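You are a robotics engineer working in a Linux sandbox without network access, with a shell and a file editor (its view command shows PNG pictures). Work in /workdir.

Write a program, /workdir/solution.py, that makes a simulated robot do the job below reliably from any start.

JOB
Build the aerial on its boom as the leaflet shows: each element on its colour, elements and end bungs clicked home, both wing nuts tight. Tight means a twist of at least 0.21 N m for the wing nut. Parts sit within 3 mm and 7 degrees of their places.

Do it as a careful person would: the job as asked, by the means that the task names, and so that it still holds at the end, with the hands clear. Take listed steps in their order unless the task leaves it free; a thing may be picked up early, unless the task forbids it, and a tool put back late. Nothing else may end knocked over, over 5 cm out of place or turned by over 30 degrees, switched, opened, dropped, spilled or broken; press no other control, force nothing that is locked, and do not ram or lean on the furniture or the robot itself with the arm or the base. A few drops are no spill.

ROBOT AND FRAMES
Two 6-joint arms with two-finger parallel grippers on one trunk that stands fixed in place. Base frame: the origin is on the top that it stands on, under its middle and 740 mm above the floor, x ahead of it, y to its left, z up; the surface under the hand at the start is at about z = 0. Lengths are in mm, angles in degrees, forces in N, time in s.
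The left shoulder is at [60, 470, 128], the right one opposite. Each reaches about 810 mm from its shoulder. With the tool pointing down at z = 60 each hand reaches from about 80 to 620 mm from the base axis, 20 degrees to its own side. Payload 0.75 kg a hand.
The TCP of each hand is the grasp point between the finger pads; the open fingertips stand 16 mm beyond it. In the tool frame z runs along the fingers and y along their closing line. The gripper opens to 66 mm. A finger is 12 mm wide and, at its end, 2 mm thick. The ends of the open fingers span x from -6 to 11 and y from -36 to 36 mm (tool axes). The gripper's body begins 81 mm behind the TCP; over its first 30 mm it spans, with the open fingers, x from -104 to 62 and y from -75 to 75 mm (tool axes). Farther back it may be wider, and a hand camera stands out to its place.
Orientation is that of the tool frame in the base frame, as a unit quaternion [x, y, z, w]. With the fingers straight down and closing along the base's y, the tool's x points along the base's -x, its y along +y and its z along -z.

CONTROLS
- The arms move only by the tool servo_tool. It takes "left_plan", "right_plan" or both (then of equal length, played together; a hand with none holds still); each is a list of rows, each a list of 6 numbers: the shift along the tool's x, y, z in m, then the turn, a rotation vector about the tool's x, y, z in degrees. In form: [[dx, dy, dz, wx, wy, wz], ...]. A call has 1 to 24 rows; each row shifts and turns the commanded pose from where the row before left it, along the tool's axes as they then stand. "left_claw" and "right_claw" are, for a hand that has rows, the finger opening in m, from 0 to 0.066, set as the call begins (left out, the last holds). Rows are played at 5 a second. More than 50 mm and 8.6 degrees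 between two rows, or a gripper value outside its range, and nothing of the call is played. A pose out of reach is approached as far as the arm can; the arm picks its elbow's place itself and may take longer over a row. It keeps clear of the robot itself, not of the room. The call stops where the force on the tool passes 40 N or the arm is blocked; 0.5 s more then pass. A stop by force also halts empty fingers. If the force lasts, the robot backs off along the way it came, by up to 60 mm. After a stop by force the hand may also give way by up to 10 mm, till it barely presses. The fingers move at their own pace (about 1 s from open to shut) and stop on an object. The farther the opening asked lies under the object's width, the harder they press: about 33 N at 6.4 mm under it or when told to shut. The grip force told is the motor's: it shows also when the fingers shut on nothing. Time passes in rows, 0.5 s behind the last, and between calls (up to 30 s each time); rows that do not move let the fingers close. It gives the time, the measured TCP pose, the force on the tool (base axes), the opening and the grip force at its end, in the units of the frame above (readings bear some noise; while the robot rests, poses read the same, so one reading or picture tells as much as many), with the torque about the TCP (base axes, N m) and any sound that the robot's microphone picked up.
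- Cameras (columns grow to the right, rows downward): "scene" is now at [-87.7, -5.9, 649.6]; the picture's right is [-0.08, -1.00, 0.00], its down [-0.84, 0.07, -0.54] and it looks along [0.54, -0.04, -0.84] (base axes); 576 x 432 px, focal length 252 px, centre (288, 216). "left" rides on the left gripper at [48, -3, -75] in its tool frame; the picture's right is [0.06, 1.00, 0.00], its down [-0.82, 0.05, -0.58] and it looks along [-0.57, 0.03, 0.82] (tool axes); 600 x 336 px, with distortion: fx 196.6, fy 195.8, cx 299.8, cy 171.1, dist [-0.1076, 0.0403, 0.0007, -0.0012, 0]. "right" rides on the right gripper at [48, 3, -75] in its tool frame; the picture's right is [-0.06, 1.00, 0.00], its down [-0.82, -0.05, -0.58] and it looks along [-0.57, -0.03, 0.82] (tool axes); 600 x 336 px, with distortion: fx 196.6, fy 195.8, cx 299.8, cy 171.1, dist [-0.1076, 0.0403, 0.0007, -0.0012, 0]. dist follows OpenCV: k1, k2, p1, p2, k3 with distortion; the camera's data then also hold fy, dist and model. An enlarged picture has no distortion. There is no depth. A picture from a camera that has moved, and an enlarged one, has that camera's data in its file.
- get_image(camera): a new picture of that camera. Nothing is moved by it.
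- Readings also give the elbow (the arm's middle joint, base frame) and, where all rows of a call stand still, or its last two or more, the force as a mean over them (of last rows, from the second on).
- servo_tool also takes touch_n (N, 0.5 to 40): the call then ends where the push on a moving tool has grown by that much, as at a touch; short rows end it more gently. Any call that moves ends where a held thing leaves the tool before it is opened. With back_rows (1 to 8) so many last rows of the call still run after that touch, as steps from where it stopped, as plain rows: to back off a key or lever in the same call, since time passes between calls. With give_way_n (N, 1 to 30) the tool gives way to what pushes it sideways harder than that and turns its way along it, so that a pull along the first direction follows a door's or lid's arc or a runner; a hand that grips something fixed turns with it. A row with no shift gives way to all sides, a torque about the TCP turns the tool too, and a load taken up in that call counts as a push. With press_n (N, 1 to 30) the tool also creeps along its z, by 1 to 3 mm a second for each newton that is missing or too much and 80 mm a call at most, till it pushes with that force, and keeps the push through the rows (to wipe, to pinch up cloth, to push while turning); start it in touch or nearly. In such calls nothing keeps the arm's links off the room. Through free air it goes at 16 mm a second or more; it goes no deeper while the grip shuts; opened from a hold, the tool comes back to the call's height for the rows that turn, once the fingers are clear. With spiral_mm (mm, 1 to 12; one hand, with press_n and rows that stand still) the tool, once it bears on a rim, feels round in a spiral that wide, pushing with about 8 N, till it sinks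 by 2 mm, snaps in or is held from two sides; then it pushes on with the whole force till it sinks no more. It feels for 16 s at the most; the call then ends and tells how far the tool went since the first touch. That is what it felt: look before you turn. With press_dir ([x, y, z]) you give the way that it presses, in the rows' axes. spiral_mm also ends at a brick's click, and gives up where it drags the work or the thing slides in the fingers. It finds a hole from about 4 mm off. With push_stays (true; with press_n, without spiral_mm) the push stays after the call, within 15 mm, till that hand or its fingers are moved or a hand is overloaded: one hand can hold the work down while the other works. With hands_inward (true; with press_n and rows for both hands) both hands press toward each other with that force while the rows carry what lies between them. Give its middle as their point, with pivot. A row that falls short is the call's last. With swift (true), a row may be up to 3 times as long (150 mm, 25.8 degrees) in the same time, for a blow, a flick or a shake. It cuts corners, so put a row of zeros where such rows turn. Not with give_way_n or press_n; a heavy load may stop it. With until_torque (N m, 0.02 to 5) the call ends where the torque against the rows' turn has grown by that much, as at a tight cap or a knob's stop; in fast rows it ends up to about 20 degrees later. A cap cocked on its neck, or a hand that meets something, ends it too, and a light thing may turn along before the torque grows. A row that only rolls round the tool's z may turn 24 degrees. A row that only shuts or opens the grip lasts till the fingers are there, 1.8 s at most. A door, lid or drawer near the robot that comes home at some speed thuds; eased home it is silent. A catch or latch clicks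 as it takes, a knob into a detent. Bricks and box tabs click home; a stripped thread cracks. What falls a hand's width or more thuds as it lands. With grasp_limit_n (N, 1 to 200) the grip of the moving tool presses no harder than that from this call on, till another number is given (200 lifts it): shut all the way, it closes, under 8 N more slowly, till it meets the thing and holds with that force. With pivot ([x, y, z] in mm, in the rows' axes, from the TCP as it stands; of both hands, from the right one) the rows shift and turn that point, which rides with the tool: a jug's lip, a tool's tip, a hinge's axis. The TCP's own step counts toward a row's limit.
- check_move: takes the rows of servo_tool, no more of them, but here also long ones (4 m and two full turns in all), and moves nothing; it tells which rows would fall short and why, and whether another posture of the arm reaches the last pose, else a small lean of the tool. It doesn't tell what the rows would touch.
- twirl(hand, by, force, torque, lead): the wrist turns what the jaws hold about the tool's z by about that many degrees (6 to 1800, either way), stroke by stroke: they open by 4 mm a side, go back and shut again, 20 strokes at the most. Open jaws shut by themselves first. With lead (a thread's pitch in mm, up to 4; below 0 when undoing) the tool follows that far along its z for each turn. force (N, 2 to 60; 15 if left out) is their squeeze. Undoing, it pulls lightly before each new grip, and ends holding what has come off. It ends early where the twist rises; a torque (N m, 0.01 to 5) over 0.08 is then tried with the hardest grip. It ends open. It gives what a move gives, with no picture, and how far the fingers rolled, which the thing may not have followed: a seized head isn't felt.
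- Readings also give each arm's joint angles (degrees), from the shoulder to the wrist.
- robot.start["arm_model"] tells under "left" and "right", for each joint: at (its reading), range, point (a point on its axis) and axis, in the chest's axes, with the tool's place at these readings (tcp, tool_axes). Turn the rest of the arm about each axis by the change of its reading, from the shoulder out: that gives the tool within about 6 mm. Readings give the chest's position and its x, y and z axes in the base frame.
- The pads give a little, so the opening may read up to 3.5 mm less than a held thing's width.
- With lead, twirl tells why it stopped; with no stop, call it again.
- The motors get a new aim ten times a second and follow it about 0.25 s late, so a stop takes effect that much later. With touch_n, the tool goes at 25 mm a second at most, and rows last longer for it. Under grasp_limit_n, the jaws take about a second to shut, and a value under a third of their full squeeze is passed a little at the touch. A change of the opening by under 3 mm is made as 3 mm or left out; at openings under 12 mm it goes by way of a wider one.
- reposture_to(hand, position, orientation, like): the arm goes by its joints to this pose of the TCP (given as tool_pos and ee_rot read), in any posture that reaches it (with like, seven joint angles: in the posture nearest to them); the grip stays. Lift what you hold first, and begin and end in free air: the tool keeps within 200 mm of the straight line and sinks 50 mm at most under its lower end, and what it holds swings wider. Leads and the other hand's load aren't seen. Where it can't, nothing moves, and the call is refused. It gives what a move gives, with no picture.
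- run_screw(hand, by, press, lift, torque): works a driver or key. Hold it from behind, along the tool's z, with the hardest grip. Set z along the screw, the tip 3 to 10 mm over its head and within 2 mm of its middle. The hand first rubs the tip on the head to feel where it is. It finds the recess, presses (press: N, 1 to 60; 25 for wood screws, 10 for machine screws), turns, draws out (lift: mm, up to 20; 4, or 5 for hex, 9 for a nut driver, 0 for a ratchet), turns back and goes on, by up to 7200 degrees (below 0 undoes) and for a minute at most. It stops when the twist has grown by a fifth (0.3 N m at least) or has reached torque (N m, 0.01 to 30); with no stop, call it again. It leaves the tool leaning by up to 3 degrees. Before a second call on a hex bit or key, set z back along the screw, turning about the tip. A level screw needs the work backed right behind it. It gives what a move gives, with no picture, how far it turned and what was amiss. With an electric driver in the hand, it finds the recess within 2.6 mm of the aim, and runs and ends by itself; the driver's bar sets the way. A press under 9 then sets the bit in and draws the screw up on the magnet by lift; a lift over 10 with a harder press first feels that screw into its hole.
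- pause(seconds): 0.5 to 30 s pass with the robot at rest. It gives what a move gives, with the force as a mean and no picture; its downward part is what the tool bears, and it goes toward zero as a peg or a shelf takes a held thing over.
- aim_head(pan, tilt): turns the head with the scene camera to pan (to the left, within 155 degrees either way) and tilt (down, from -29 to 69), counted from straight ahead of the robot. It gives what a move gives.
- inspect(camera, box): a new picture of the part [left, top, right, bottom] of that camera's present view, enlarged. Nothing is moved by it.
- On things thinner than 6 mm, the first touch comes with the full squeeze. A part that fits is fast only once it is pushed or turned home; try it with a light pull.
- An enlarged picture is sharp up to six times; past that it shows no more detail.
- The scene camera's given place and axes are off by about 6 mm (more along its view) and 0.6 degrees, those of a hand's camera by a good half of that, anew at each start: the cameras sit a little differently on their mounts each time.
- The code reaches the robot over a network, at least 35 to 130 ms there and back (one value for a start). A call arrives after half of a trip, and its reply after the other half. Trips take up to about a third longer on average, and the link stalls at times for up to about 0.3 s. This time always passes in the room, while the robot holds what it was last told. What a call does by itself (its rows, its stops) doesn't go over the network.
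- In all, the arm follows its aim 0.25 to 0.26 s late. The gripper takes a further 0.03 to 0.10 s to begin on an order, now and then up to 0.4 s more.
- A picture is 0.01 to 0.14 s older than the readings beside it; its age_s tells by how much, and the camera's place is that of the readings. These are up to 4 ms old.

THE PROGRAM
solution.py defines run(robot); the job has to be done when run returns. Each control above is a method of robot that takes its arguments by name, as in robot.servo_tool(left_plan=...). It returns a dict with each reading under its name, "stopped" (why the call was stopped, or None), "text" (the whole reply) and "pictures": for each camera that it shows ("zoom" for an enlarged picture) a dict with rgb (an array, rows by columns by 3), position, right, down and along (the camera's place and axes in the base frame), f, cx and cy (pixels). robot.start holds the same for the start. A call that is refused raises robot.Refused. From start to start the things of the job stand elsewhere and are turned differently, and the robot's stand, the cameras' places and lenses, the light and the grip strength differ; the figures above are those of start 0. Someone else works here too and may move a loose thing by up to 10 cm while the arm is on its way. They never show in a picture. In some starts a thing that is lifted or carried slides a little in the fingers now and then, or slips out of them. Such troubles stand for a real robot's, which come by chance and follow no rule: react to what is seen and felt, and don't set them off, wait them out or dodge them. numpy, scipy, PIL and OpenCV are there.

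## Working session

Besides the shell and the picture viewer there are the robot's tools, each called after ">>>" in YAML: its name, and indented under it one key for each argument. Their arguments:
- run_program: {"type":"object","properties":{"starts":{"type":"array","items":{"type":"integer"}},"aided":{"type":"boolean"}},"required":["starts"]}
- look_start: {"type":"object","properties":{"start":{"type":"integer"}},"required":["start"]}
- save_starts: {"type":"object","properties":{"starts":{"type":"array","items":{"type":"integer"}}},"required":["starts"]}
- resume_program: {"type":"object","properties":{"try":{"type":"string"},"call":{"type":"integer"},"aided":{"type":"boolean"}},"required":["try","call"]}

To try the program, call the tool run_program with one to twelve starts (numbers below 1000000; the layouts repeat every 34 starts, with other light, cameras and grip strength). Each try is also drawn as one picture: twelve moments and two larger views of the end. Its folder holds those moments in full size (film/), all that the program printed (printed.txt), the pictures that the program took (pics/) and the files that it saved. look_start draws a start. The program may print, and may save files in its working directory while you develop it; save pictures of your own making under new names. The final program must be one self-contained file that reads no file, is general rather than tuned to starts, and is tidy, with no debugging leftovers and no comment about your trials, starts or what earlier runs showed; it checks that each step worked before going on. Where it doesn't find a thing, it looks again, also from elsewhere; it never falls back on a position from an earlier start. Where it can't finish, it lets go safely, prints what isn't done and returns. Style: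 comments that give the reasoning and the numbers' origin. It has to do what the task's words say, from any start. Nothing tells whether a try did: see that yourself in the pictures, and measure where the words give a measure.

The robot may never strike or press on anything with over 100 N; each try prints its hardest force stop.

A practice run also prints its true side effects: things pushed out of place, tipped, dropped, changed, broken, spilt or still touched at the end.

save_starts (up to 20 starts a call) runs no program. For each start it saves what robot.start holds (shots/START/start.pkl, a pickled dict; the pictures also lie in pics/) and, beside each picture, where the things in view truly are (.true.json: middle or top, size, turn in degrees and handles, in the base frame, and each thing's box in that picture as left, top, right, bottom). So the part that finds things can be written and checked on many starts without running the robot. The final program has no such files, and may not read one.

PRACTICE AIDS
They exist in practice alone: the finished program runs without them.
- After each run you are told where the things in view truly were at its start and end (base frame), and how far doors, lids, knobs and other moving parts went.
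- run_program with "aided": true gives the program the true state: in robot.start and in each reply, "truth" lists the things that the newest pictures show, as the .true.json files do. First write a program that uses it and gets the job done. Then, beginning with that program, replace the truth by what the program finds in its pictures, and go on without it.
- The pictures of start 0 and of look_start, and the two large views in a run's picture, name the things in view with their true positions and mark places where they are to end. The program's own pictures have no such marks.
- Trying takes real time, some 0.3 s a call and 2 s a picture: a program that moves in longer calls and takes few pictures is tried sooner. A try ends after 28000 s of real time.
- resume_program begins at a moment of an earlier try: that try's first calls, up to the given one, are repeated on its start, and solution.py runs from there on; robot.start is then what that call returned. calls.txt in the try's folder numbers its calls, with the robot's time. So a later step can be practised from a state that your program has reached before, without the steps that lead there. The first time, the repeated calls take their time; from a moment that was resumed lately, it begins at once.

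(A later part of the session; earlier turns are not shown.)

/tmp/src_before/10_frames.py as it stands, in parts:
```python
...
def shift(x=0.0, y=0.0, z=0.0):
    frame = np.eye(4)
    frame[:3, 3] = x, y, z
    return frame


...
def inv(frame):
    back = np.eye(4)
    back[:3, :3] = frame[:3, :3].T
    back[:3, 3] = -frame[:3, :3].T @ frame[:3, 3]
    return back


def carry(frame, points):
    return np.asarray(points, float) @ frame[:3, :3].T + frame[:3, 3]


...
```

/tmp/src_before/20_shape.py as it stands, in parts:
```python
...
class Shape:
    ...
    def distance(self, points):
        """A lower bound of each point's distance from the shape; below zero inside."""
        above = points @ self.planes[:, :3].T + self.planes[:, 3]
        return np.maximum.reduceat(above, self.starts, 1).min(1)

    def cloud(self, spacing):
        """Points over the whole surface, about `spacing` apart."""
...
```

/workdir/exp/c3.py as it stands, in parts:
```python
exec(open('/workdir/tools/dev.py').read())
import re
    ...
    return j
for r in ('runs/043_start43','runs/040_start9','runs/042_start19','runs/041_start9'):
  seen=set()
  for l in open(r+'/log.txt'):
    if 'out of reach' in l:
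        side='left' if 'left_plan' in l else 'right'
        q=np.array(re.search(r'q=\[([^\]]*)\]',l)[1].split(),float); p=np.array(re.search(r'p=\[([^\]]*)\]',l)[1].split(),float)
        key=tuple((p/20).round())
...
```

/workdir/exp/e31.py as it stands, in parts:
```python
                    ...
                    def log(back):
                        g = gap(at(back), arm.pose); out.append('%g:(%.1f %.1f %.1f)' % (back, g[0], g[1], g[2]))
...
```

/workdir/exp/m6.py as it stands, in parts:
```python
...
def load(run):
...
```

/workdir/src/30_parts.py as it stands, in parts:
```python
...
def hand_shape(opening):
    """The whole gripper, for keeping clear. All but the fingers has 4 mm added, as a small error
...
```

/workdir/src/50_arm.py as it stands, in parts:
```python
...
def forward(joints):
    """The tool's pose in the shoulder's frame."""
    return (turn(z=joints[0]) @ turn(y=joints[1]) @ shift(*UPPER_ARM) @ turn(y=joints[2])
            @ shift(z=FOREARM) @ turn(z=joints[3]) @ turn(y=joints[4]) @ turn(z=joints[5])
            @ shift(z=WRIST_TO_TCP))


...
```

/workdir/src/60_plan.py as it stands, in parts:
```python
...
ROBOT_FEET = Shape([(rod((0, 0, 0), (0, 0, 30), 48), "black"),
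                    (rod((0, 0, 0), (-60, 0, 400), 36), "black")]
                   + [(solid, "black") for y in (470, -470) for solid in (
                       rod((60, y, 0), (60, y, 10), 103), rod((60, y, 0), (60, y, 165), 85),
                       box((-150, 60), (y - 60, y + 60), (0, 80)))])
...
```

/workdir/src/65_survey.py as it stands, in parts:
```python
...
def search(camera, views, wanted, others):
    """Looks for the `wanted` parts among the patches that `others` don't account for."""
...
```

View /workdir/runs/043_start43/film.png

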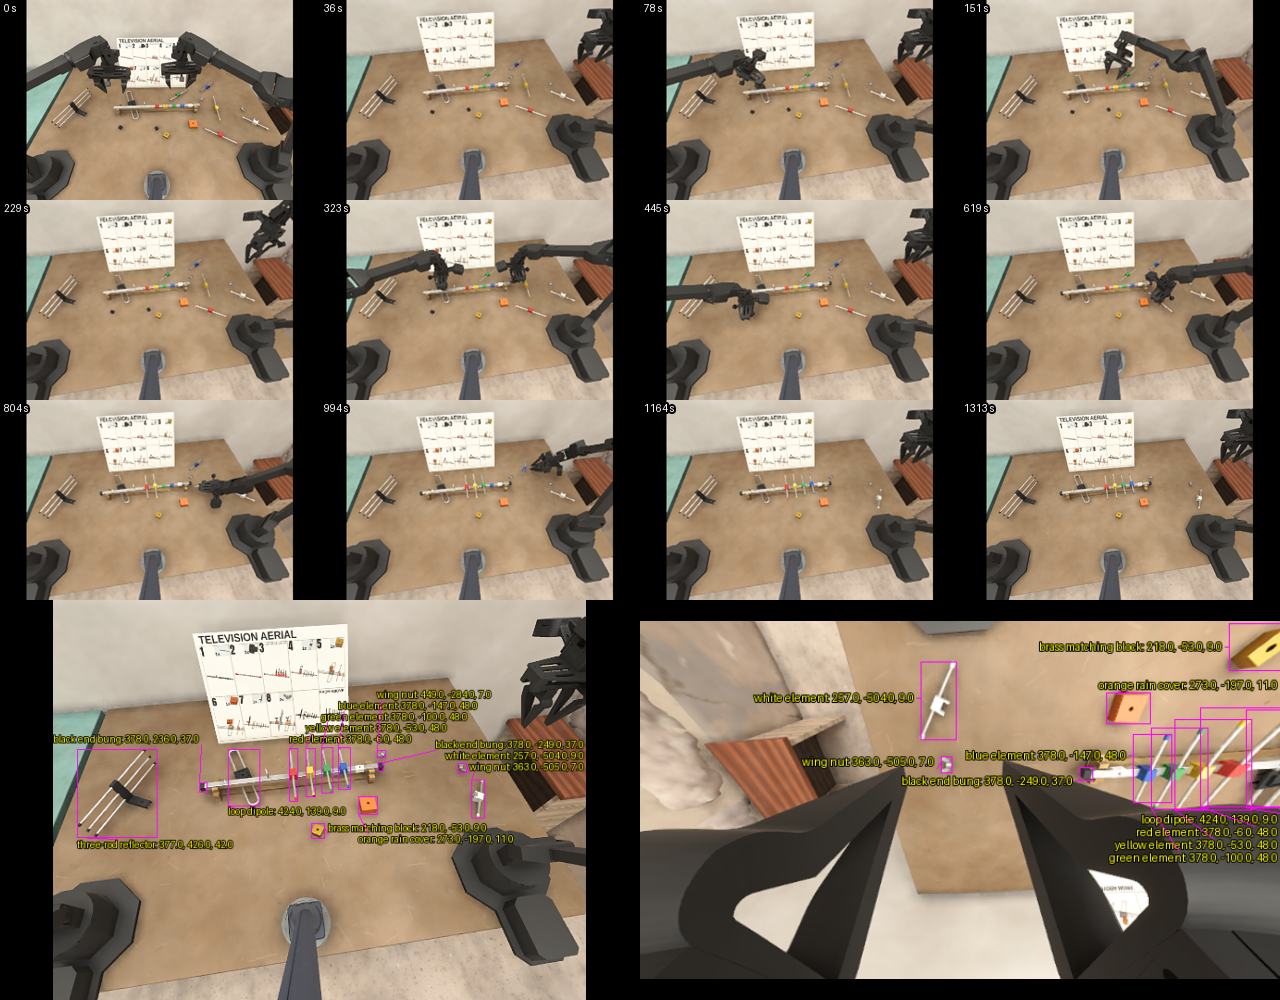

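```bash
cd /workdir && ls runs/*/cm.pkl; cat > exp/c4.py <<'EOF'
exec(open('/workdir/tools/dev.py').read())
import re,glob,pickle
def near(T,sign,op=36):
    H=carry(T,hand_shape(op).cloud(5)); r=np.hypot(H[:,0]-60,H[:,1]-470*sign); k=ROBOT_FEET.distance(H).argmin()
    return ROBOT_FEET.distance(H).min(), r[k], H[k,2], carry(inv(T),H[k])
for r in ('runs/043_start43','runs/040_start9','runs/041_start9'):
  for l in open(r+'/log.txt'):
    if 'out of reach' in l and 'body' in l:
        side='left' if 'left_plan' in l else 'right'; sign=1 if side=='left' else -1
        q=np.array(re.search(r'q=\[([^\]]*)\]',l)[1].split(),float); p=np.array(re.search(r'p=\[([^\]]*)\]',l)[1].split(),float)
        S=shift(60,470*sign,128.1)
        best_=min(((np.linalg.norm((S@forward(np.r_[a*q[0],q[1],q[3],b*q[4],q[5],b*q[6]]))[:3,3]-p),a,b) for a in(1,-1) for b in (1,-1)))
        _,a,b=best_; T=S@forward(np.r_[a*q[0],q[1],q[3],b*q[4],q[5],b*q[6]])
        print(r,side,q,'%.0f r %.0f z %.0f'%near(T,sign)[:3],near(T,sign)[3].round())
for f in glob.glob('runs/*/cm.pkl'):
    D=pickle.load(open(f,'rb')); out=[]
    for side,T,j,text in D:
        sign=1 if side=='left' else -1
        d,r,z,pt=near(T,sign,66)
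        m=re.findall(r'row[s]? (\d+)',text)
        bad='body' in text
        out.append((d,bad,r,z,j,pt,text))
    out.sort(key=lambda o:-o[0])
    print(f,len(out))
    for o in out:
        if o[1] and o[0]>0: print('  %.0f r %.0f z %.0f'%(o[0],o[2],o[3]),o[4].round(),o[5].round(),re.sub(r'\s+',' ',o[6])[:110])
    d=np.array([o[0] for o in out]); b=np.array([o[1] for o in out]); r=np.array([o[2] for o in out])
    for lo,hi in((-99,0),(0,5),(5,10),(10,20),(20,30),(30,40),(40,60),(60,999)): 
        k=(d>=lo)&(d<hi)&(r<250); print(lo,hi,k.sum(),b[k].sum())
EOF
python3 exp/c4.py 2>&1 | cut -c1-230
```

```text
runs/041_start9/cm.pkl
runs/043_start43 right [-55.2  -0.9   0.  149.2  47.7  65.2  32.2] 31 r 116 z 109 [ 22. -79. -80.]
runs/043_start43 right [-57.1  -2.7   0.  148.5  45.5  67.3  33.6] 30 r 115 z 120 [ 29. -79. -77.]
runs/043_start43 right [ -53.7   -3.7    0.   149.7   47.5   65.2 -145.2] 29 r 115 z 114 [-17.  79. -83.]
runs/043_start43 right [ -55.1   -3.4    0.   149.1   46.7   66.5 -145.7] 30 r 115 z 121 [-25.  79. -82.]
runs/043_start43 right [-58.3  -1.8   0.  147.9  45.1  68.8  32.6] 30 r 115 z 127 [ 37. -79. -77.]
runs/040_start9 right [-60.6  -2.8   0.  148.4  44.4  69.9  32.1] 25 r 110 z 130 [ 37. -79. -77.]
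runs/040_start9 right [-60.6  -2.8   0.  148.4  44.4  69.9  32.1] 25 r 110 z 130 [ 37. -79. -77.]
runs/040_start9 right [-60.6  -2.8   0.  148.4  44.5  69.9  32.1] 25 r 110 z 130 [ 37. -79. -77.]
runs/040_start9 right [-60.6  -2.8   0.  148.5  44.5  69.8  32.1] 25 r 110 z 130 [ 37. -79. -77.]
runs/040_start9 right [-60.5  -2.8   0.  148.5  44.5  69.8  32.1] 25 r 110 z 130 [ 37. -79. -77.]
runs/040_start9 right [-60.5  -2.8   0.  148.5  44.5  69.8  32.1] 25 r 110 z 130 [ 37. -79. -77.]
runs/040_start9 right [-60.3  -2.8   0.  148.5  44.5  69.8  32.1] 25 r 110 z 130 [ 37. -79. -77.]
runs/040_start9 right [-60.3  -2.8   0.  148.5  44.5  69.8  32.1] 25 r 110 z 130 [ 37. -79. -77.]
runs/040_start9 right [-60.3  -2.8   0.  148.5  44.5  69.8  32.1] 25 r 110 z 130 [ 37. -79. -77.]
runs/040_start9 right [-60.3  -2.8   0.  148.6  44.5  69.7  32.1] 25 r 110 z 129 [ 37. -79. -77.]
runs/040_start9 right [-60.3  -2.8   0.  148.6  44.5  69.7  32.1] 25 r 110 z 129 [ 37. -79. -77.]
runs/040_start9 right [-60.3  -2.7   0.  148.6  44.5  69.7  32.1] 25 r 110 z 129 [ 37. -79. -77.]
runs/040_start9 right [-60.2  -2.7   0.  148.6  44.5  69.7  32.1] 25 r 110 z 129 [ 37. -79. -77.]
runs/040_start9 right [-60.2  -2.7   0.  148.6  44.5  69.7  32.1] 25 r 110 z 129 [ 37. -79. -77.]
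runs/040_start9 right [-60.2  -2.7   0.  148.6  44.5  69.7  32.1] 25 r 110 z 129 [ 37. -79. -77.]
runs/040_start9 right [-60.2  -2.7   0.  148.6  44.5  69.7  32.1] 25 r 110 z 129 [ 37. -79. -77.]
runs/040_start9 right [-60.2  -2.7   0.  148.6  44.5  69.7  32.1] 25 r 110 z 129 [ 37. -79. -77.]
runs/040_start9 right [-60.2  -2.7   0.  148.6  44.5  69.7  32.1] 25 r 110 z 129 [ 37. -79. -77.]
runs/040_start9 right [-60.2  -2.7   0.  148.6  44.5  69.7  32.1] 25 r 110 z 129 [ 37. -79. -77.]
runs/040_start9 right [-60.2  -2.7   0.  148.6  44.5  69.7  32.1] 25 r 110 z 129 [ 37. -79. -77.]
runs/040_start9 right [-60.2  -2.7   0.  148.6  44.5  69.7  32.1] 25 r 110 z 129 [ 37. -79. -77.]
runs/040_start9 right [-60.2  -2.7   0.  148.6  44.5  69.7  32.1] 25 r 110 z 129 [ 37. -79. -77.]
runs/040_start9 right [-59.2  -3.7   0.  148.5  43.9  68.7  33.7] 26 r 111 z 130 [ 37. -79. -77.]
runs/040_start9 right [-59.2  -3.7   0.  148.5  43.9  68.7  33.7] 26 r 111 z 130 [ 37. -79. -77.]
runs/040_start9 right [-59.2  -3.7   0.  148.5  43.9  68.7  33.7] 26 r 111 z 130 [ 37. -79. -77.]
runs/040_start9 right [-59.1  -3.7   0.  148.6  43.9  68.7  33.7] 25 r 111 z 130 [ 37. -79. -77.]
runs/040_start9 right [-59.1  -3.7   0.  148.6  43.9  68.7  33.7] 25 r 111 z 130 [ 37. -79. -77.]
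runs/040_start9 right [-59.1  -3.7   0.  148.6  43.9  68.7  33.7] 25 r 111 z 130 [ 37. -79. -77.]
runs/040_start9 right [-59.1  -3.7   0.  148.6  43.9  68.7  33.7] 25 r 111 z 130 [ 37. -79. -77.]
runs/040_start9 right [-59.1  -3.7   0.  148.7  43.9  68.6  33.7] 25 r 110 z 129 [ 37. -79. -77.]
runs/040_start9 right [-59.1  -3.7   0.  148.7  43.9  68.6  33.7] 25 r 110 z 129 [ 37. -79. -77.]
runs/040_start9 right [-59.1  -3.6   0.  148.7  43.9  68.6  33.7] 25 r 110 z 129 [ 37. -79. -77.]
runs/040_start9 right [-59.1  -3.6   0.  148.7  43.9  68.6  33.7] 25 r 110 z 129 [ 37. -79. -77.]
runs/040_start9 right [-59.1  -3.6   0.  148.7  43.9  68.6  33.7] 25 r 110 z 129 [ 37. -79. -77.]
runs/040_start9 right [-59.1  -3.6   0.  148.7  43.9  68.6  33.7] 25 r 110 z 129 [ 37. -79. -77.]
runs/040_start9 right [-59.1  -3.6   0.  148.7  43.9  68.6  33.7] 25 r 110 z 129 [ 37. -79. -77.]
runs/040_start9 right [-59.1  -3.6   0.  148.7  43.9  68.6  33.7] 25 r 110 z 129 [ 37. -79. -77.]
runs/040_start9 right [-59.1  -3.6   0.  148.7  43.9  68.6  33.7] 25 r 110 z 129 [ 37. -79. -77.]
runs/040_start9 right [-59.1  -3.6   0.  148.8  43.9  68.6  33.7] 24 r 110 z 129 [ 37. -79. -77.]
runs/040_start9 right [-59.1  -3.6   0.  148.8  43.9  68.6  33.7] 24 r 110 z 129 [ 37. -79. -77.]
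runs/040_start9 right [-59.1  -3.6   0.  148.8  43.9  68.6  33.7] 24 r 110 z 129 [ 37. -79. -77.]
runs/040_start9 right [-59.1  -3.6   0.  148.8  43.9  68.6  33.7] 24 r 110 z 129 [ 37. -79. -77.]
runs/040_start9 right [-59.1  -3.6   0.  148.8  43.9  68.6  33.7] 24 r 110 z 129 [ 37. -79. -77.]
runs/040_start9 right [-59.1  -3.6   0.  148.8  43.9  68.6  33.7] 24 r 110 z 129 [ 37. -79. -77.]
runs/040_start9 right [ -56.6   -5.3    0.   149.7   45.2   66.9 -144.7] 25 r 110 z 118 [-21.  79. -77.]
runs/040_start9 right [ -56.6   -5.3    0.   149.7   45.2   66.9 -144.7] 25 r 110 z 118 [-21.  79. -77.]
runs/040_start9 right [ -56.6   -5.3    0.   149.7   45.2   66.9 -144.7] 25 r 110 z 118 [-21.  79. -77.]
runs/040_start9 right [ -56.6   -5.3    0.   149.8   45.2   66.9 -144.7] 24 r 109 z 118 [-21.  79. -77.]
runs/040_start9 right [ -56.6   -5.3    0.   149.8   45.2   66.9 -144.7] 24 r 109 z 118 [-21.  79. -77.]
runs/040_start9 right [ -56.6   -5.3    0.   149.8   45.2   66.9 -144.7] 24 r 109 z 118 [-21.  79. -77.]
runs/040_start9 right [ -56.6   -5.2    0.   149.8   45.2   66.9 -144.7] 24 r 109 z 118 [-21.  79. -77.]
runs/040_start9 right [ -56.6   -5.2    0.   149.9   45.2   66.8 -144.7] 24 r 109 z 117 [-21.  79. -77.]
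runs/040_start9 right [ -56.6   -5.2    0.   149.9   45.2   66.8 -144.7] 24 r 109 z 117 [-21.  79. -77.]
runs/040_start9 right [ -56.6   -5.2    0.   149.9   45.2   66.8 -144.7] 24 r 109 z 117 [-21.  79. -77.]
runs/040_start9 right [ -56.5   -5.2    0.   149.9   45.2   66.8 -144.7] 24 r 109 z 117 [-21.  79. -77.]
runs/040_start9 right [ -56.5   -5.2    0.   149.9   45.2   66.8 -144.7] 24 r 109 z 117 [-21.  79. -77.]
runs/040_start9 right [ -56.5   -5.2    0.   149.9   45.2   66.8 -144.7] 24 r 109 z 117 [-21.  79. -77.]
runs/040_start9 right [ -56.5   -5.2    0.   149.9   45.2   66.8 -144.7] 24 r 109 z 117 [-21.  79. -77.]
runs/040_start9 right [ -56.5   -5.2    0.   150.    45.2   66.8 -144.7] 23 r 109 z 117 [-21.  79. -77.]
runs/040_start9 right [ -56.5   -5.2    0.   150.    45.2   66.8 -144.7] 23 r 109 z 117 [-21.  79. -77.]
runs/040_start9 right [ -56.5   -5.2    0.   150.    45.2   66.8 -144.7] 23 r 109 z 117 [-21.  79. -77.]
runs/040_start9 right [ -56.5   -5.1    0.   150.    45.2   66.8 -144.7] 23 r 109 z 117 [-21.  79. -77.]
runs/040_start9 right [ -56.5   -5.1    0.   150.    45.2   66.8 -144.7] 23 r 109 z 117 [-21.  79. -77.]
runs/040_start9 right [ -56.5   -5.1    0.   150.    45.2   66.8 -144.7] 23 r 109 z 117 [-21.  79. -77.]
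runs/040_start9 right [ -56.5   -5.1    0.   150.    45.2   66.8 -144.7] 23 r 109 z 117 [-21.  79. -77.]
runs/040_start9 right [ -56.5   -5.1    0.   150.    45.2   66.8 -144.7] 23 r 109 z 117 [-21.  79. -77.]
runs/040_start9 right [ -57.7   -4.3    0.   149.2   45.1   68.1 -145.6] 25 r 110 z 121 [-25.  79. -77.]
runs/040_start9 right [ -57.7   -4.3    0.   149.3   45.1   68.  -145.6] 25 r 110 z 121 [-25.  79. -77.]
runs/040_start9 right [ -57.7   -4.3    0.   149.3   45.2   67.9 -145.6] 25 r 110 z 121 [-25.  79. -77.]
runs/040_start9 right [ -57.7   -4.3    0.   149.3   45.2   67.9 -145.6] 25 r 110 z 121 [-25.  79. -77.]
runs/040_start9 right [ -57.7   -4.3    0.   149.4   45.2   67.9 -145.6] 25 r 110 z 121 [-25.  79. -77.]
runs/040_start9 right [ -57.7   -4.3    0.   149.4   45.2   67.9 -145.6] 25 r 110 z 121 [-25.  79. -77.]
runs/040_start9 right [ -57.6   -4.2    0.   149.4   45.2   67.9 -145.6] 25 r 110 z 120 [-25.  79. -77.]
runs/040_start9 right [ -57.6   -4.2    0.   149.4   45.2   67.9 -145.6] 25 r 110 z 120 [-25.  79. -77.]
runs/040_start9 right [ -57.6   -4.2    0.   149.4   45.2   67.9 -145.6] 25 r 110 z 120 [-25.  79. -77.]
runs/040_start9 right [ -57.6   -4.2    0.   149.4   45.2   67.9 -145.6] 25 r 110 z 120 [-25.  79. -77.]
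runs/040_start9 right [ -57.6   -4.2    0.   149.5   45.2   67.9 -145.6] 24 r 109 z 120 [-25.  79. -77.]
runs/040_start9 right [ -57.6   -4.2    0.   149.5   45.2   67.9 -145.6] 24 r 109 z 120 [-25.  79. -77.]
runs/040_start9 right [ -57.6   -4.2    0.   149.5   45.2   67.9 -145.6] 24 r 109 z 120 [-25.  79. -77.]
runs/040_start9 right [ -57.6   -4.2    0.   149.5   45.2   67.9 -145.6] 24 r 109 z 120 [-25.  79. -77.]
runs/040_start9 right [ -57.6   -4.2    0.   149.5   45.2   67.9 -145.6] 24 r 109 z 120 [-25.  79. -77.]
runs/040_start9 right [ -57.6   -4.2    0.   149.5   45.2   67.9 -145.6] 24 r 109 z 120 [-25.  79. -77.]
runs/040_start9 right [ -57.6   -4.2    0.   149.5   45.2   67.8 -145.6] 24 r 110 z 120 [-25.  79. -77.]
runs/040_start9 right [ -57.6   -4.2    0.   149.5   45.2   67.8 -145.6] 24 r 110 z 120 [-25.  79. -77.]
runs/040_start9 right [ -57.6   -4.1    0.   149.6   45.2   67.8 -145.6] 24 r 109 z 120 [-25.  79. -77.]
runs/040_start9 right [ -57.6   -4.1    0.   149.6   45.2   67.8 -145.6] 24 r 109 z 120 [-25.  79. -77.]
runs/040_start9 right [ -57.6   -4.1    0.   149.6   45.2   67.8 -145.6] 24 r 109 z 120 [-25.  79. -77.]
runs/040_start9 right [ -57.6   -4.1    0.   149.6   45.2   67.8 -145.6] 24 r 109 z 120 [-25.  79. -77.]
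runs/040_start9 right [-60.2  -1.7   0.  147.8  44.2  69.9  31.7] 27 r 112 z 128 [ 37. -79. -77.]
runs/040_start9 right [-60.2  -1.7   0.  147.8  44.2  69.9  31.7] 27 r 112 z 128 [ 37. -79. -77.]
runs/040_start9 right [-60.2  -1.7   0.  147.9  44.2  69.9  31.7] 27 r 111 z 128 [ 37. -79. -77.]
runs/040_start9 right [-60.2  -1.7   0.  147.9  44.2  69.9  31.7] 27 r 111 z 128 [ 37. -79. -77.]
runs/040_start9 right [-60.2  -1.7   0.  147.9  44.2  69.9  31.7] 27 r 111 z 128 [ 37. -79. -77.]
runs/040_start9 right [-60.2  -1.7   0.  147.9  44.2  69.9  31.7] 27 r 111 z 128 [ 37. -79. -77.]
runs/040_start9 right [-60.2  -1.7   0.  148.   44.2  69.9  31.7] 26 r 111 z 128 [ 37. -79. -77.]
runs/040_start9 right [-60.1  -1.7   0.  148.   44.2  69.9  31.7] 26 r 111 z 128 [ 37. -79. -77.]
runs/040_start9 right [-60.1  -1.7   0.  148.   44.2  69.8  31.7] 27 r 111 z 128 [ 37. -79. -77.]
runs/040_start9 right [-60.1  -1.7   0.  148.   44.2  69.8  31.7] 27 r 111 z 128 [ 37. -79. -77.]
runs/040_start9 right [-60.1  -1.7   0.  148.   44.2  69.8  31.7] 27 r 111 z 128 [ 37. -79. -77.]
runs/040_start9 right [-60.1  -1.6   0.  148.   44.2  69.8  31.7] 27 r 111 z 127 [ 37. -79. -77.]
runs/040_start9 right [-60.1  -1.6   0.  148.   44.2  69.8  31.7] 27 r 111 z 127 [ 37. -79. -77.]
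runs/040_start9 right [-60.1  -1.6   0.  148.   44.2  69.8  31.7] 27 r 111 z 127 [ 37. -79. -77.]
runs/040_start9 right [-60.1  -1.6   0.  148.   44.2  69.8  31.7] 27 r 111 z 127 [ 37. -79. -77.]
runs/040_start9 right [-60.1  -1.6   0.  148.   44.2  69.8  31.7] 27 r 111 z 127 [ 37. -79. -77.]
runs/040_start9 right [-60.1  -1.6   0.  148.   44.2  69.8  31.7] 27 r 111 z 127 [ 37. -79. -77.]
runs/040_start9 right [-60.1  -1.6   0.  148.   44.2  69.8  31.7] 27 r 111 z 127 [ 37. -79. -77.]
runs/040_start9 right [-60.   -1.6   0.  148.   44.2  69.8  31.7] 27 r 111 z 127 [ 37. -79. -77.]
runs/040_start9 right [-60.   -1.6   0.  148.   44.2  69.7  31.7] 27 r 111 z 127 [ 37. -79. -77.]
runs/040_start9 right [-60.   -1.6   0.  148.   44.2  69.7  31.7] 27 r 111 z 127 [ 37. -79. -77.]
runs/040_start9 right [-60.   -1.6   0.  148.   44.2  69.7  31.7] 27 r 111 z 127 [ 37. -79. -77.]
Traceback (most recent call last):
  File "/workdir/exp/c4.py", line 7, in <module>
    for l in open(r+'/log.txt'):
             ~~~~^^^^^^^^^^^^^^
FileNotFoundError: [Errno 2] No such file or directory: 'runs/041_start9/log.txt'
```

```bash
cd /workdir && sed -i "s/for r in ('runs\/043_start43','runs\/040_start9','runs\/041_start9'):/for r in ():/" exp/c4.py && python3 exp/c4.py 2>&1 | cut -c1-150 | tail -42
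```

```text
runs/041_start9/cm.pkl 520
  14 r 99 z 123 [ 44. -19. 146.   3.  70.  28.] [ 33. -69. -51.] right hand would fall short: row 12 (row 12: the arm would meet the robot's body; sho
  13 r 97 z 152 [  -7.   -5.  138.   15.   90. -142.] [-27.  69. -42.] right hand would fall short: row 12 (row 12: the arm would meet the robot's bod
  5 r 89 z 166 [ 50. -21. 152.   0.  49. -74.] [  37.   79. -132.] left hand would fall short: row 12 (row 12: the arm would meet the robot's body; sh
  1 r 465 z 31 [ 84.  25.  96.  11.  43. 116.] [ 12. -46.  -8.] right hand would fall short: row 12 (row 12: the arm would meet the robot's body; shor
-99 0 28 10
0 5 14 0
5 10 13 1
10 20 26 2
20 30 33 0
30 40 22 0
40 60 61 0
60 999 134 0
```

```bash
cd /workdir && for r in 38 37; do echo "== $r"; awk '/  fork /{c++} c>=1' runs/043_start$r/printed.txt | grep -E "fork|nut 0|stroke|twist|Trying|slide" | sed 's/  */ /g' | cut -c1-130 | awk '{printf "%s%s", $0, (/nut 0/ ? " | " : "\n")}' | tail -48; done
```

```text
== 38
[v253] nut 0.64 [-68.37 1.14 77.02] yaw 15 |  stroke -66 160.0 False [ 1.19 2.02 -3.98 0.31 0.04 0.29]
[v254] nut 0.66 [-69.62 0.91 76.73] yaw 13 |  stroke -64 159.0 False [1.01 1.09 1.62 0.2 0.08 0.25]
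[v255] nut 0.66 [-69.67 1.12 76.45] yaw 15 |  stroke -66 160.0 False [ 2.02 -0.49 -0.02 0.13 -0.15 0.19]
[v256] nut 0.66 [-67.71 0.52 76.16] yaw -167 |  stroke -64 160.0 False [ 2.6 -0.43 -1.23 -0.01 -0.23 0.12]
[v257] nut 0.67 [-68.09 0.82 74.98] yaw -167 |  stroke -64 160.0 False [ 1.4 -0.27 1.36 -0.01 -0.22 -0.02]
[v258] nut 0.65 [-68.59 0.71 74.85] yaw -166 |  stroke -65 160.0 False [-1.32 1.7 -3.38 0.37 0.27 -0.09]
[v259] nut 0.65 [-69.62 1.44 74.64] yaw -167 |  stroke -64 160.0 False [ 1.16 0.64 4.89 -0.07 -0.44 -0.02]
[v260] nut 0.66 [-69.13 0.78 74.61] yaw -163 |  stroke -68 159.0 False [ 0.02 0.91 -2.05 0.42 0.02 -0.15]
[v261] nut 0.66 [-69.23 0.97 74.06] yaw 13 |  stroke -64 120.0 True [0.01 1.45 3. 0.14 0.11 0.03]
 twist 124.0 0.38 5.9 [-1.05 -0.61 8.43] [ 0.72 1.12 4.19 -0.14 -0.15 -0.16]
 twist 130.0 0.4 5.9 [-1.81 2.26 8.91] [ 0.62 1.11 4.28 -0.22 -0.39 -0.23]
 twist 135.0 0.38 6.2 [-3.75 6.83 7.72] [ 0.5 1.18 4.08 -0.1 -0.41 -0.27]
 twist 141.0 0.44 6.5 [-3.79 7.03 17.19] [ 0.77 0.78 3.98 -0.07 -0.32 -0.23]
 twist 147.0 0.47 6.8 [-7.22 11.68 15.01] [ 1.41 0.24 4. -0.37 -0.07 0.01]
 twist 153.0 0.47 7.2 [-1.67 4.24 21.54] [ 1.55 -0.86 3.98 -0.55 -0.52 -0.16]
 twist 158.0 0.51 7.3 [-2.1 6.03 21.31] [ 1.65 -0.87 3.77 -0.83 -0.71 -0.12]
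 twist 164.0 0.47 7.5 [-1.61 5.48 21.95] [ 0.91 -1.07 3.88 -0.41 -0.5 -0.22]
[v262] nut 0.69 [-69.29 0.93 73.23] yaw 175 | Trying again: something is in the way of the left hand
 fork left 0 0
[v263] nut 0.67 [-74.48 -0.71 73.09] yaw -51 |  stroke 0 126.0 True [1.09 1.55 0.76 0.29 0.2 0.34]
 twist 130.0 0.28 12.0 [ 2.48 -2.48 6.86] [ 2.81 1.18 0.83 -0.24 -0.39 0.19]
 twist 136.0 0.26 12.1 [0.36 0.51 0.19] [ 1.68 1.42 0.94 0.02 -0.2 0.12]
 twist 142.0 0.25 12.2 [1.36 0.91 1.4 ] [ 1.23 1.39 0.94 0.16 -0.13 0.08]
 twist 148.0 0.33 12.2 [1.48 2.37 3.12] [ 0.97 1.15 0.65 0.09 -0.04 0.12]
 twist 154.0 0.41 12.3 [3.15 1.18 7.32] [ 0.68 0.83 0.64 -0.14 -0.16 0.13]
 twist 160.0 0.4 12.3 [1.19 3.53 4.27] [ 0.57 0.53 0.65 0.16 -0.04 0.07]
[v264] nut 0.69 [-68.73 0.71 73. ] yaw 2 |  stroke -53 -7.0 True [-0.89 -0.23 0.06 0.15 0.07 0.13]
 twist -3.0 0.55 13.3 [-4.92 5.88 0.45] [-1.43 1.29 0.09 0.34 0.32 0.24]
[v265] nut 0.57 [-70.05 -1.09 72.46] yaw 166 | [v266] slide 0.56 [-0.07 0.65 -0.12 0.02 -0.01 -0.05] -1.2
[v268] spot second nut 0.72 [ 0.66 -1.79 0.42 0.08 0.23 -0.45] | [v269] spot second nut 0.75 [ 0.29 -0.18 -0.05 -0.01 -0.08 -0.05] | [v270] grip second nut 0.79 [ 1.05 -0.04 0.42 0.18 -0.34 -0.22] 7.2 | [v271] grip second nut 0.8 [ 0.11 0.07 0.09 -0.12 0.43 -0.41] 7.2 | [v272] spot second nut 0.65 [ 1.38 -0.84 1.37 0.19 -0.26 -0.29] | [v273] slide 0.56 [-0.08 0.67 -0.12 0.02 -0.01 -0.05] -1.2
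[v275] spot second nut 0.57 [-0.35 -0.35 0.75 0.22 0.14 0.36] | [v276] spot second nut 0.59 [-0.32 -0.22 0.43 -0.21 0.37 0.06] | [v277] grip second nut 0.51 [-0.48 0.12 0.17 -0.22 0.11 -0.5 ] 12.3 | [v278] grip second nut 0.61 [-0.32 0.12 0.31 -0.38 -0.86 0.37] 12.3 | [v282] grip second nut 0.61 [ -0.73 -0.22 -2.11 0.7 -0.95 -14.2 ] 12.0 |  fork left 12 0
[v284] nut 0.62 [-184.4 -0.12 54.17] yaw 104 |  stroke -136 160.0 False [-0.56 1.12 0.08 0.09 0.16 0.09]
[v285] nut 0.65 [-183.33 1.49 54.45] yaw -151 |  stroke -60 160.0 False [ 2. -3.29 5.6 -1.04 -0.61 0.42]
[v286] nut 0.43 [-183.14 6.09 56.26] yaw 8 |  stroke -40 160.0 False [-2.41 -4.01 2.73 -0.63 0.14 0.27]
[v287] nut 0.65 [-190.55 1.85 55.19] yaw 73 |  stroke -104 159.0 False [0.2 0.86 0.62 0.19 0.07 0.91]
[v288] nut 0.61 [-183.01 1.04 54.81] yaw -151 |  stroke -60 160.0 False [ 1.29 3.06 -1.23 0.76 -0. 0.69]
[v289] nut 0.69 [-182.81 1.87 54.17] yaw -146 |  stroke -65 159.0 False [-2.27 -0.52 -0.73 0.12 0.49 0.8 ]
[v290] nut 0.67 [-182.7 1.44 53.94] yaw -151 |  stroke -61 160.0 False [0.15 0.82 1.7 0.07 0.25 0.92]
[v291] nut 0.49 [-183.93 5.71 53.93] yaw -147 |  stroke -64 160.0 False [-2.76 -2.16 2.45 -0.7 0.76 1.6 ]
[v292] nut 0.47 [-182.29 5.69 55.04] yaw -155 |  stroke -56 160.0 False [-1.41 0.67 0.59 0.19 0.25 0.96]
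[v293] nut 0.47 [-184.04 6.28 54.95] yaw -152 |  stroke -60 160.0 False [-0.58 -0.48 1.29 -0.03 0.4 1.25]
[v294] nut 0.44 [-183.63 6.42 55.04] yaw -157 |  stroke -54 160.0 False [-5.79 -4.91 1.15 -0.2 0.8 0.74]
[v295] nut 0.60 [-182.95 1.18 51.67] yaw -100 |  stroke -111 159.0 False [-0.11 0.22 1.06 0.1 0.31 1.02]
[v296] nut 0.36 [-181.83 4.77 49.62] yaw 29 | [v297] nut 0.43 [-182.72 4.96 50.77] yaw 34 |  stroke -66 91.0 True [-4.83 -5.28 2.32 -0.49 0.72 0.93]
 twist 97.0 0.35 6.4 [-9.4 6.07 8.63] [-4.44 -1.44 1.96 -0.11 0.97 0.84]
 twist 103.0 0.42 6.6 [-14.51 8.99 15.45] [-2.63 -2.25 2.95 -0.07 0.25 0.55]
 twist 110.0 0.44 6.5 [-17.04 7.66 18.59] [-2.34 -2.26 3.3 -0.27 0.31 0.77]
[v298] nut 0.49 [-180.58 2.6 52.02] yaw 77 | == 37
 fork left 0 0
[v250] nut 0.68 [-71.7 -1.33 76.83] yaw 104 |  stroke 19 160.0 False [-0.19 -0.11 -0.07 0.23 0.02 -0.05]
[v251] nut 0.74 [-67.81 1.06 77.27] yaw -174 |  stroke -63 160.0 False [ 0.8 0.32 2.36 0.05 -0.16 0.18]
[v252] nut 0.75 [-68.91 1.23 76.98] yaw -172 |  stroke -65 160.0 False [ 0.81 1.75 4.16 0.34 -0.37 0.15]
[v253] nut 0.76 [-70.26 1.16 76.59] yaw -172 |  stroke -65 159.0 False [ 0.08 -0.73 4.55 -0.06 -0.13 0.12]
[v254] nut 0.75 [-67.51 1.3 76.31] yaw -173 |  stroke -65 160.0 False [1.37 0.98 0.32 0.23 0.02 0.24]
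[v255] nut 0.77 [-69.42 1.1 75.9 ] yaw 7 |  stroke -64 160.0 False [-0.29 0.28 6.84 -0.1 -0.23 0.04]
[v256] nut 0.76 [-68.05 1.7 75.42] yaw 9 |  stroke -67 160.0 False [ 0.99 0.4 7.6 -0.46 -0.24 0.2 ]
[v257] nut 0.76 [-68.84 0.83 75.37] yaw 9 |  stroke -66 160.0 False [ 1.02 2.23 3.86 -0.17 -0.09 0.2 ]
[v258] nut 0.79 [-70.93 1.19 74.76] yaw 9 |  stroke -67 160.0 False [ 1.37 1.53 4.68 0.09 -0.41 0.15]
[v259] nut 0.76 [-70.46 0.86 74.67] yaw 10 |  stroke -67 160.0 False [ 1.57 0.98 3.15 -0.06 -0.13 0.26]
[v260] nut 0.77 [-69.15 0.98 73.98] yaw -173 |  stroke -64 160.0 False [ 0.81 0.94 1.84 -0.13 0.02 0.25]
[v261] nut 0.75 [-69.49 0.97 73.63] yaw -172 |  stroke -65 159.0 False [ 1.1 1.28 -2.1 0.37 0.1 0.22]
[v262] nut 0.76 [-69.59 0.85 73.1 ] yaw -173 |  stroke -65 118.0 True [ 0.05 1.72 2.05 0.05 -0.17 0.13]
 twist 123.0 0.18 12.0 [-0.63 2.01 0.73] [ 1.76 1.1 1.93 -0.09 -0.04 0.11]
 twist 128.0 0.28 12.1 [-1.89 4.03 -0.1 ] [ 1.65 1.07 1.95 -0.01 -0.36 0.01]
 twist 134.0 0.3 12.2 [ 3.25 -3.16 6.71] [ 1.51 0.83 1.85 0.06 -0.34 -0.01]
 twist 140.0 0.37 12.2 [-2.67 7.6 -0.06] [ 1.25 0.71 1.84 -0.07 -0.19 0.05]
 twist 146.0 0.37 12.3 [-1.36 5.77 3.71] [ 1.06 0.38 1.93 -0.28 0.1 0.16]
 twist 151.0 0.37 12.3 [-1.85 6.23 3.8 ] [ 0.57 0.17 1.85 -0.16 -0.25 -0. ]
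 twist 157.0 0.47 12.3 [ 2.68 -1.4 12.96] [ 0.35 -0.12 1.75 -0.19 -0.21 -0. ]
 twist 163.0 0.44 12.3 [ 2.61 -0.85 14.44] [-0.01 -0.32 1.55 -0.08 -0.11 -0.01]
[v263] nut 0.67 [-69.18 1.41 72.51] yaw -8 |  stroke -50 -3.0 True [-1.62 -0.72 0.34 -0.19 0.37 0.09]
 twist 0.0 0.5 16.6 [-3.54 2.72 4.78] [-2.02 0.85 0.63 0.06 0.39 0.09]
[v264] nut 0.64 [-70.13 -1.27 72.67] yaw 162 | [v265] slide 0.57 [-0.11 0.13 -0.12 0.02 -0. -0.03] 3.2
[v267] spot second nut 0.72 [-1.12 -1.48 2.32 -0.44 -1.02 -0.26] | [v268] spot second nut 0.74 [ 0.17 -0.03 -0.4 0.07 0.58 0.08] | [v269] grip second nut 0.63 [ 0.38 0.11 -0.57 0.1 -0.34 0.44] 7.0 | [v270] grip second nut 0.73 [ 0.1 -0.09 -0.15 -0.57 0.32 -0.22] 7.0 | [v271] spot second nut 0.64 [ -0.06 -0.36 1.85 -14.01 -7.29 -0.16] | [v272] slide 0.57 [-0.11 0.13 -0.11 0.02 -0.01 -0.03] 3.2
[v274] spot second nut 0.67 [ 0.48 0.08 0.67 -0.38 -0.02 -0.31] | [v275] spot second nut 0.74 [-0.06 0.05 -0.15 -0.25 -0.28 0.21] | [v276] grip second nut 0.73 [ 0.43 0.02 2.6 -0.6 -0.16 0.26] 7.0 | [v277] grip second nut 0.75 [-0.04 -0.02 0.08 0.27 -0.02 -0.04] 7.0 | [v278] spot second nut 0.64 [ 0.11 0.88 2.46 -14.4 -7.52 -0.02] | [v279] slide 0.57 [-0.11 0.13 -0.12 0.02 -0. -0.03] 3.2
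[v281] spot second nut 0.61 [-1.46 -0.32 0.3 -0.67 -0.85 0.27] | [v282] spot second nut 0.75 [-0.09 -0.15 -0.41 0.49 -0.16 -0.03] | [v283] grip second nut 0.63 [ 1.59 -0.19 1.42 0.38 -0.13 0.18] 7.0 | [v284] grip second nut 0.67 [ 0.36 0.15 0.98 0.29 4.88 -0.33] 7.0 | Trying again: stopped in row 4 (left hand): the held thing left the tool; the commanded pose is now the measured one
[v285] slide 0.57 [-0.12 0.12 -0.12 0.02 -0.01 -0.03] 3.2
[v289] spot second nut 0.65 [-1.17 -0.3 2.27 -0.09 0.11 0.21] | [v290] spot second nut 0.75 [ 0.08 0.03 -0.01 0.2 0.4 -0.18] | [v291] grip second nut 0.72 [ 0.28 0.11 -0.86 -0.16 -0.03 0.58] 7.2 | [v292] grip second nut 0.78 [-1. -0.29 0.64 0.31 -2.45 -0.64] 7.2 | [v293] spot second nut 0.65 [-0.02 -1.46 2.46 -0.36 0.06 0.49] | [v294] slide 0.57 [-0.1 0.12 -0.13 0.02 -0. -0.03] 3.2
[v296] spot second nut 0.66 [ 0.83 0.15 1.38 -0.02 0.37 0.03] | [v297] spot second nut 0.69 [-0.34 0.15 -0.65 0.08 0.29 -0.13] | [v298] grip second nut 0.79 [ 0.26 -0.05 -0.32 0.11 -0.33 -0.26] 12.3 | [v299] grip second nut 0.72 [-0.09 -0.05 0.09 0.18 -0.06 0.05] 12.3 | [v303] grip second nut 0.73 [ 0.17 0.05 -0.23 -0.51 -0.83 -0.1 ] 12.3 |  fork left 12 0
[v305] nut 0.83 [-184.33 -0.59 53.91] yaw 91 |  stroke -132 160.0 False [-0.87 -0.4 2.27 -0.21 -0.16 -0.02]
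[v306] nut 0.74 [-182.62 1.47 54.02] yaw -159 |  stroke -62 160.0 False [-0.39 0.36 -1.56 0.19 0.12 0.11]
[v307] nut 0.76 [-182.65 1.96 54.07] yaw -157 |  stroke -64 159.0 False [-1.27 -0.01 0.39 -0.03 0.12 0.12]
[v308] nut 0.78 [-183.64 1.03 53.96] yaw -160 |  stroke -61 160.0 False [-1.24 -0.55 0.71 0.07 0.11 -0.06]
[v309] nut 0.74 [-182.99 1.42 53.44] yaw -159 |  stroke -62 159.0 False [-1.65 0.29 0.14 0.19 0.07 -0.07]
[v310] nut 0.76 [-183.34 1.39 52.81] yaw -159 |  stroke -62 159.0 False [-0.43 -0.32 0.45 -0.06 -0. 0.14]
[v311] nut 0.77 [-183.38 0.51 52.75] yaw -161 |  stroke -60 160.0 False [ 0.35 0.24 1.02 0.01 -0.21 0.06]
[v312] nut 0.75 [-183.35 0.77 52.1 ] yaw -160 |  stroke -61 159.0 False [-0.33 0.61 1.06 0.08 0.13 0.18]
[v313] nut 0.75 [-183.57 0.97 51.44] yaw -160 |  stroke -61 160.0 False [-0.74 0.11 0.13 0.21 0.28 0.15]
[v314] nut 0.73 [-182.88 1.39 51.46] yaw 20 |  stroke -61 160.0 False [ 0.24 0.15 1.19 -0.06 0.15 0.35]
[v315] nut 0.65 [-183.32 2.92 51.79] yaw 19 |  stroke -60 160.0 False [-2.21 -0.15 -0.54 0.1 0.27 0.23]
[v316] nut 0.44 [-183.67 5.64 51.18] yaw 18 |  stroke -59 91.0 True [-4.56 -2.94 -1.44 -0.14 0.63 0.4 ]
 twist 96.0 0.33 12.5 [-7.01 1.92 2.74] [-5.27 -1.33 -2.15 -0.1 1.08 0.39]
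 twist 102.0 0.37 12.6 [-11.7 3.17 1.13] [-4.89 -1.31 -2.29 0.33 0.6 -0.1 ]
 twist 108.0 0.47 12.6 [-17.57 5.92 -1.76] [-4.15 -1.39 -1.95 0.42 0.51 -0.16]
[v317] nut 0.35 [-182.76 5.01 51.51] yaw 66 | [v318] nut 0.46 [-182.23 4.27 51.61] yaw 72 | 
```

```bash
cd /workdir && awk '/MOVE.*first nut/{c++} c>=1' runs/043_start42/printed.txt | grep -vE "STATE|slide|twist|stroke" | sed 's/  */ /g' | cut -c1-120 | head -90
```

```text
MOVE 937 first nut right 12 move [419. -82. 7.] [ 415. -162.]
[v219] spot first nut 0.71 [ 1.17 -0.67 0.36 -0.88 1.01 -2.03]
[v220] spot first nut 0.73 [ 0.01 0.09 -0.62 0.62 -0.02 -0.27]
 closed 7.5 8.2 [ 0.67 -1.07 -0.81 -0.29 -0.14 -0.51]
[v221] grip first nut 0.71 [ 0.43 0.11 -0.79 19.33 3.14 -2.55] 7.5
[v222] grip first nut 0.65 [0.03 0.05 0.11 2.66 1. 1.1 ] 7.5
[v223] spot first nut 0.68 [ 1.23 -0.9 -0.6 8.25 14.77 -1.82]
[v225] on stud cover 0.89 [-0.44 -3.23 0.45 0.19 0.09 0.47]
[v226] on stud reflector 0.55 [-1.04 -1.31 -1.83 -0.55 0.24 0.48]
MOVE 969 first nut right 36 free [ 411. -171. 6.] [ 405. -162.]
[v227] spot first nut 0.71 [-0.17 -1.2 0.82 0.8 -0.34 -0.02]
[v228] spot first nut 0.73 [-0.12 0.41 -0.28 0.37 0.21 0.05]
 closed 7.0 8.2 [-0.12 -0.32 -1.03 -0.16 0.02 -0.13]
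[v229] grip first nut 0.75 [-0.97 0.08 -0.76 0.33 -0.07 -0.04] 7.0
Trying again: stopped in row 14 (right hand): the held thing left the tool; the commanded pose is now the measured one
[v231] on stud cover 0.88 [-0.41 -3.22 0.4 0.16 0.1 0.45]
[v232] on stud reflector 0.56 [-1.1 -1.3 -1.72 -0.51 0.26 0.48]
[v233] search first nut [ 431. -203.] 0.62 0.49
[v234] search first nut [ 3. -663.] 0.0 0.0
MOVE 999 first nut right 12 move [ 431. -199. 7.] [ 418. -195.]
[v235] spot first nut 0.72 [ 1.49 -0.14 -0.55 -0.85 1.26 0.13]
[v236] spot first nut 0.74 [-0.02 0.05 -0.23 0.4 0.08 -0.17]
 closed 7.1 8.2 [-0.53 0.11 -0.34 0.07 0.08 0.02]
[v237] grip first nut 0.8 [ 0.34 0.06 -0.59 0.63 -0.15 0.18] 7.0
[v238] grip first nut 0.77 [-0.01 -0.02 -0.03 0.47 0.31 0.05] 7.0
[v239] spot first nut 0.61 [ 1.58 -1.75 -0.03 14.45 8.88 0.39]
[v241] on stud cover 0.88 [-0.42 -3.23 0.42 0.16 0.09 0.45]
[v242] on stud reflector 0.55 [-1.06 -1.29 -1.8 -0.52 0.23 0.47]
MOVE 1029 first nut right 30 move [ 412. -202. 7.] [ 405. -192.]
[v243] spot first nut 0.75 [ 0.6 -1.18 -0.1 2.51 2.47 -0.37]
[v244] spot first nut 0.77 [ 0.2 0.36 -0.24 -1.51 -1.34 0.27]
 closed 7.0 8.2 [ 1.19 0.09 -0.27 0.11 -0.34 -0.1 ]
[v245] grip first nut 0.75 [ 0.47 0.31 -0.78 0.25 -2.83 0.91] 7.0
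[v246] grip first nut 0.65 [ 0.05 -0. 0.07 0.01 -0.3 -0.02] 7.0
[v247] spot first nut 0.6 [ -3.5 -0.64 0.32 8.02 -13.91 0.08]
[v249] on stud cover 0.89 [-0.42 -3.22 0.41 0.17 0.08 0.44]
[v250] on stud reflector 0.55 [-1.06 -1.29 -1.78 -0.51 0.23 0.48]
MOVE 1059 first nut right 12 move [ 407. -201. 7.] [ 418. -195.]
[v251] spot first nut 0.66 [-0.29 -0.35 -0.13 0.71 -1.66 0.24]
[v252] spot first nut 0.65 [-0.12 -0.02 -0.14 -0.16 0.26 -0.22]
 closed 7.0 8.2 [ 0.12 0.63 -0.52 0.17 -0.13 -0.06]
[v253] grip first nut 0.56 [ 0.5 -0.11 -0.52 0.92 0.22 -0.28] 7.0
[v254] grip first nut 0.76 [ 0.05 -0.05 -0.03 0.29 0.13 -0.13] 7.0
[v255] spot first nut 0.59 [ 1.56 -2.79 0.03 14.52 8.84 -0.11]
[v257] on stud cover 0.89 [-0.43 -3.23 0.43 0.18 0.09 0.46]
[v258] on stud reflector 0.55 [-1.02 -1.28 -1.83 -0.52 0.22 0.48]
MOVE 1089 first nut right 30 move [ 412. -203. 7.] [ 405. -192.]
[v259] spot first nut 0.74 [ 0.54 -0.81 -0.3 2.18 1.75 -0.41]
[v260] spot first nut 0.75 [ 0.05 0.09 -0.07 -1.24 -0.7 0.31]
 closed 7.1 8.2 [-0.26 0.39 0.61 0.12 0.12 -0. ]
[v261] grip first nut 0.76 [ 0.03 -0.33 0.02 -0.69 -1.08 -1.07] 7.1
[v262] grip first nut 0.66 [ 0.03 0.09 0.11 -0. -0.33 0.3 ] 7.1
[v263] spot first nut 0.6 [ -1.66 -0.27 -0.18 7.82 -13.84 0.09]
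[v265] on stud cover 0.89 [-0.44 -3.23 0.45 0.18 0.09 0.47]
[v266] on stud reflector 0.55 [-1.05 -1.31 -1.8 -0.53 0.24 0.49]
MOVE 1120 first nut right 12 move [ 408. -200. 7.] [ 418. -195.]
[v267] spot first nut 0.68 [-0.59 -0.34 0.5 1.03 -2.01 0.38]
[v268] spot first nut 0.65 [-0.35 -0.19 -0.16 -0.27 0.49 -0.15]
 closed 7.1 8.2 [-0.34 -0.03 -0.29 -0.2 -0. -0.15]
[v269] grip first nut 0.6 [ 0.17 0.14 -0.26 0.68 0.04 0.56] 7.1
[v270] grip first nut 0.78 [ 0.04 -0.03 0. 0.38 -0.13 -0.17] 7.1
[v271] spot first nut 0.65 [ 1.06 1.55 -0.56 -13.35 -7.15 -0.32]
[v273] on stud cover 0.88 [-0.62 -3.15 0.66 0.43 0.18 0.58]
[v274] on stud reflector 0.55 [-1.01 -1.27 -1.86 -0.52 0.22 0.47]
MOVE 1150 first nut right 17 move [ 411. -198. 6.] [ 405. -192.]
[v275] spot first nut 0.62 [-0.7 -0.77 0.57 -0.76 -0.82 0.98]
[v276] spot first nut 0.73 [ 0.24 -0.41 -0.1 -0.16 -0.51 -0.02]
 closed 7.1 8.2 [-0.18 -0.37 -0.87 0.15 0.06 -0.13]
[v277] grip first nut 0.8 [-1.87 -0.25 -1.54 -0.28 0.19 0.56] 7.1
[v278] grip first nut 0.75 [ 1.35 -0.07 2.17 -0.08 5.64 0.37] 7.0
[v279] spot first nut 0.66 [ -2.19 -0.47 -0.16 8.67 -13.75 1.44]
[v281] on stud cover 0.89 [-0.42 -3.22 0.41 0.17 0.09 0.46]
[v282] on stud reflector 0.55 [-1.03 -1.3 -1.83 -0.53 0.23 0.48]
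MOVE 1181 first nut right 12 move [ 408. -200. 7.] [ 418. -195.]
[v283] spot first nut 0.71 [-0.74 0.23 0.04 0.43 -2.37 0.15]
[v284] spot first nut 0.67 [-0.49 0.04 0.01 -0.34 0.73 -0.25]
 closed 7.1 8.2 [-0.35 0.02 0.2 0.04 0.14 0.06]
[v285] grip first nut 0.6 [ 0.07 0.21 -0.03 0.76 0.18 0.74] 7.1
[v286] grip first nut 0.74 [ 0.07 0.02 -0.15 0.45 0.3 0.01] 7.1
[v287] spot first nut 0.63 [ 1.11 0.99 -0.37 -13.49 -7.25 -0.24]
[v289] on stud cover 0.89 [-0.43 -3.23 0.43 0.17 0.09 0.46]
[v290] on stud reflector 0.55 [-1.05 -1.31 -1.8 -0.53 0.25 0.48]
MOVE 1210 first nut right 17 move [ 411. -199. 6.] [ 405. -192.]
[v291] spot first nut 0.63 [-0.75 -0.89 0.5 -0.48 -0.69 0.76]
[v292] spot first nut 0.7 [ 0.27 -0.16 -0. -0.36 -0.62 0.07]
 closed 7.3 8.2 [-0.16 0.42 1.42 0.25 0.04 0.1 ]
[v293] grip first nut 0.75 [ 0.54 0.01 -0.45 -12.54 -0.25 -0.09] 7.3
[v294] grip first nut 0.71 [-0.04 -0.12 0.01 -0.38 -0.55 0.33] 7.3
[v295] spot first nut 0.73 [ -1.64 -1.11 0.45 8.6 -13.7 -0.19]
[v297] on stud cover 0.88 [-0.42 -3.22 0.42 0.19 0.09 0.44]
```

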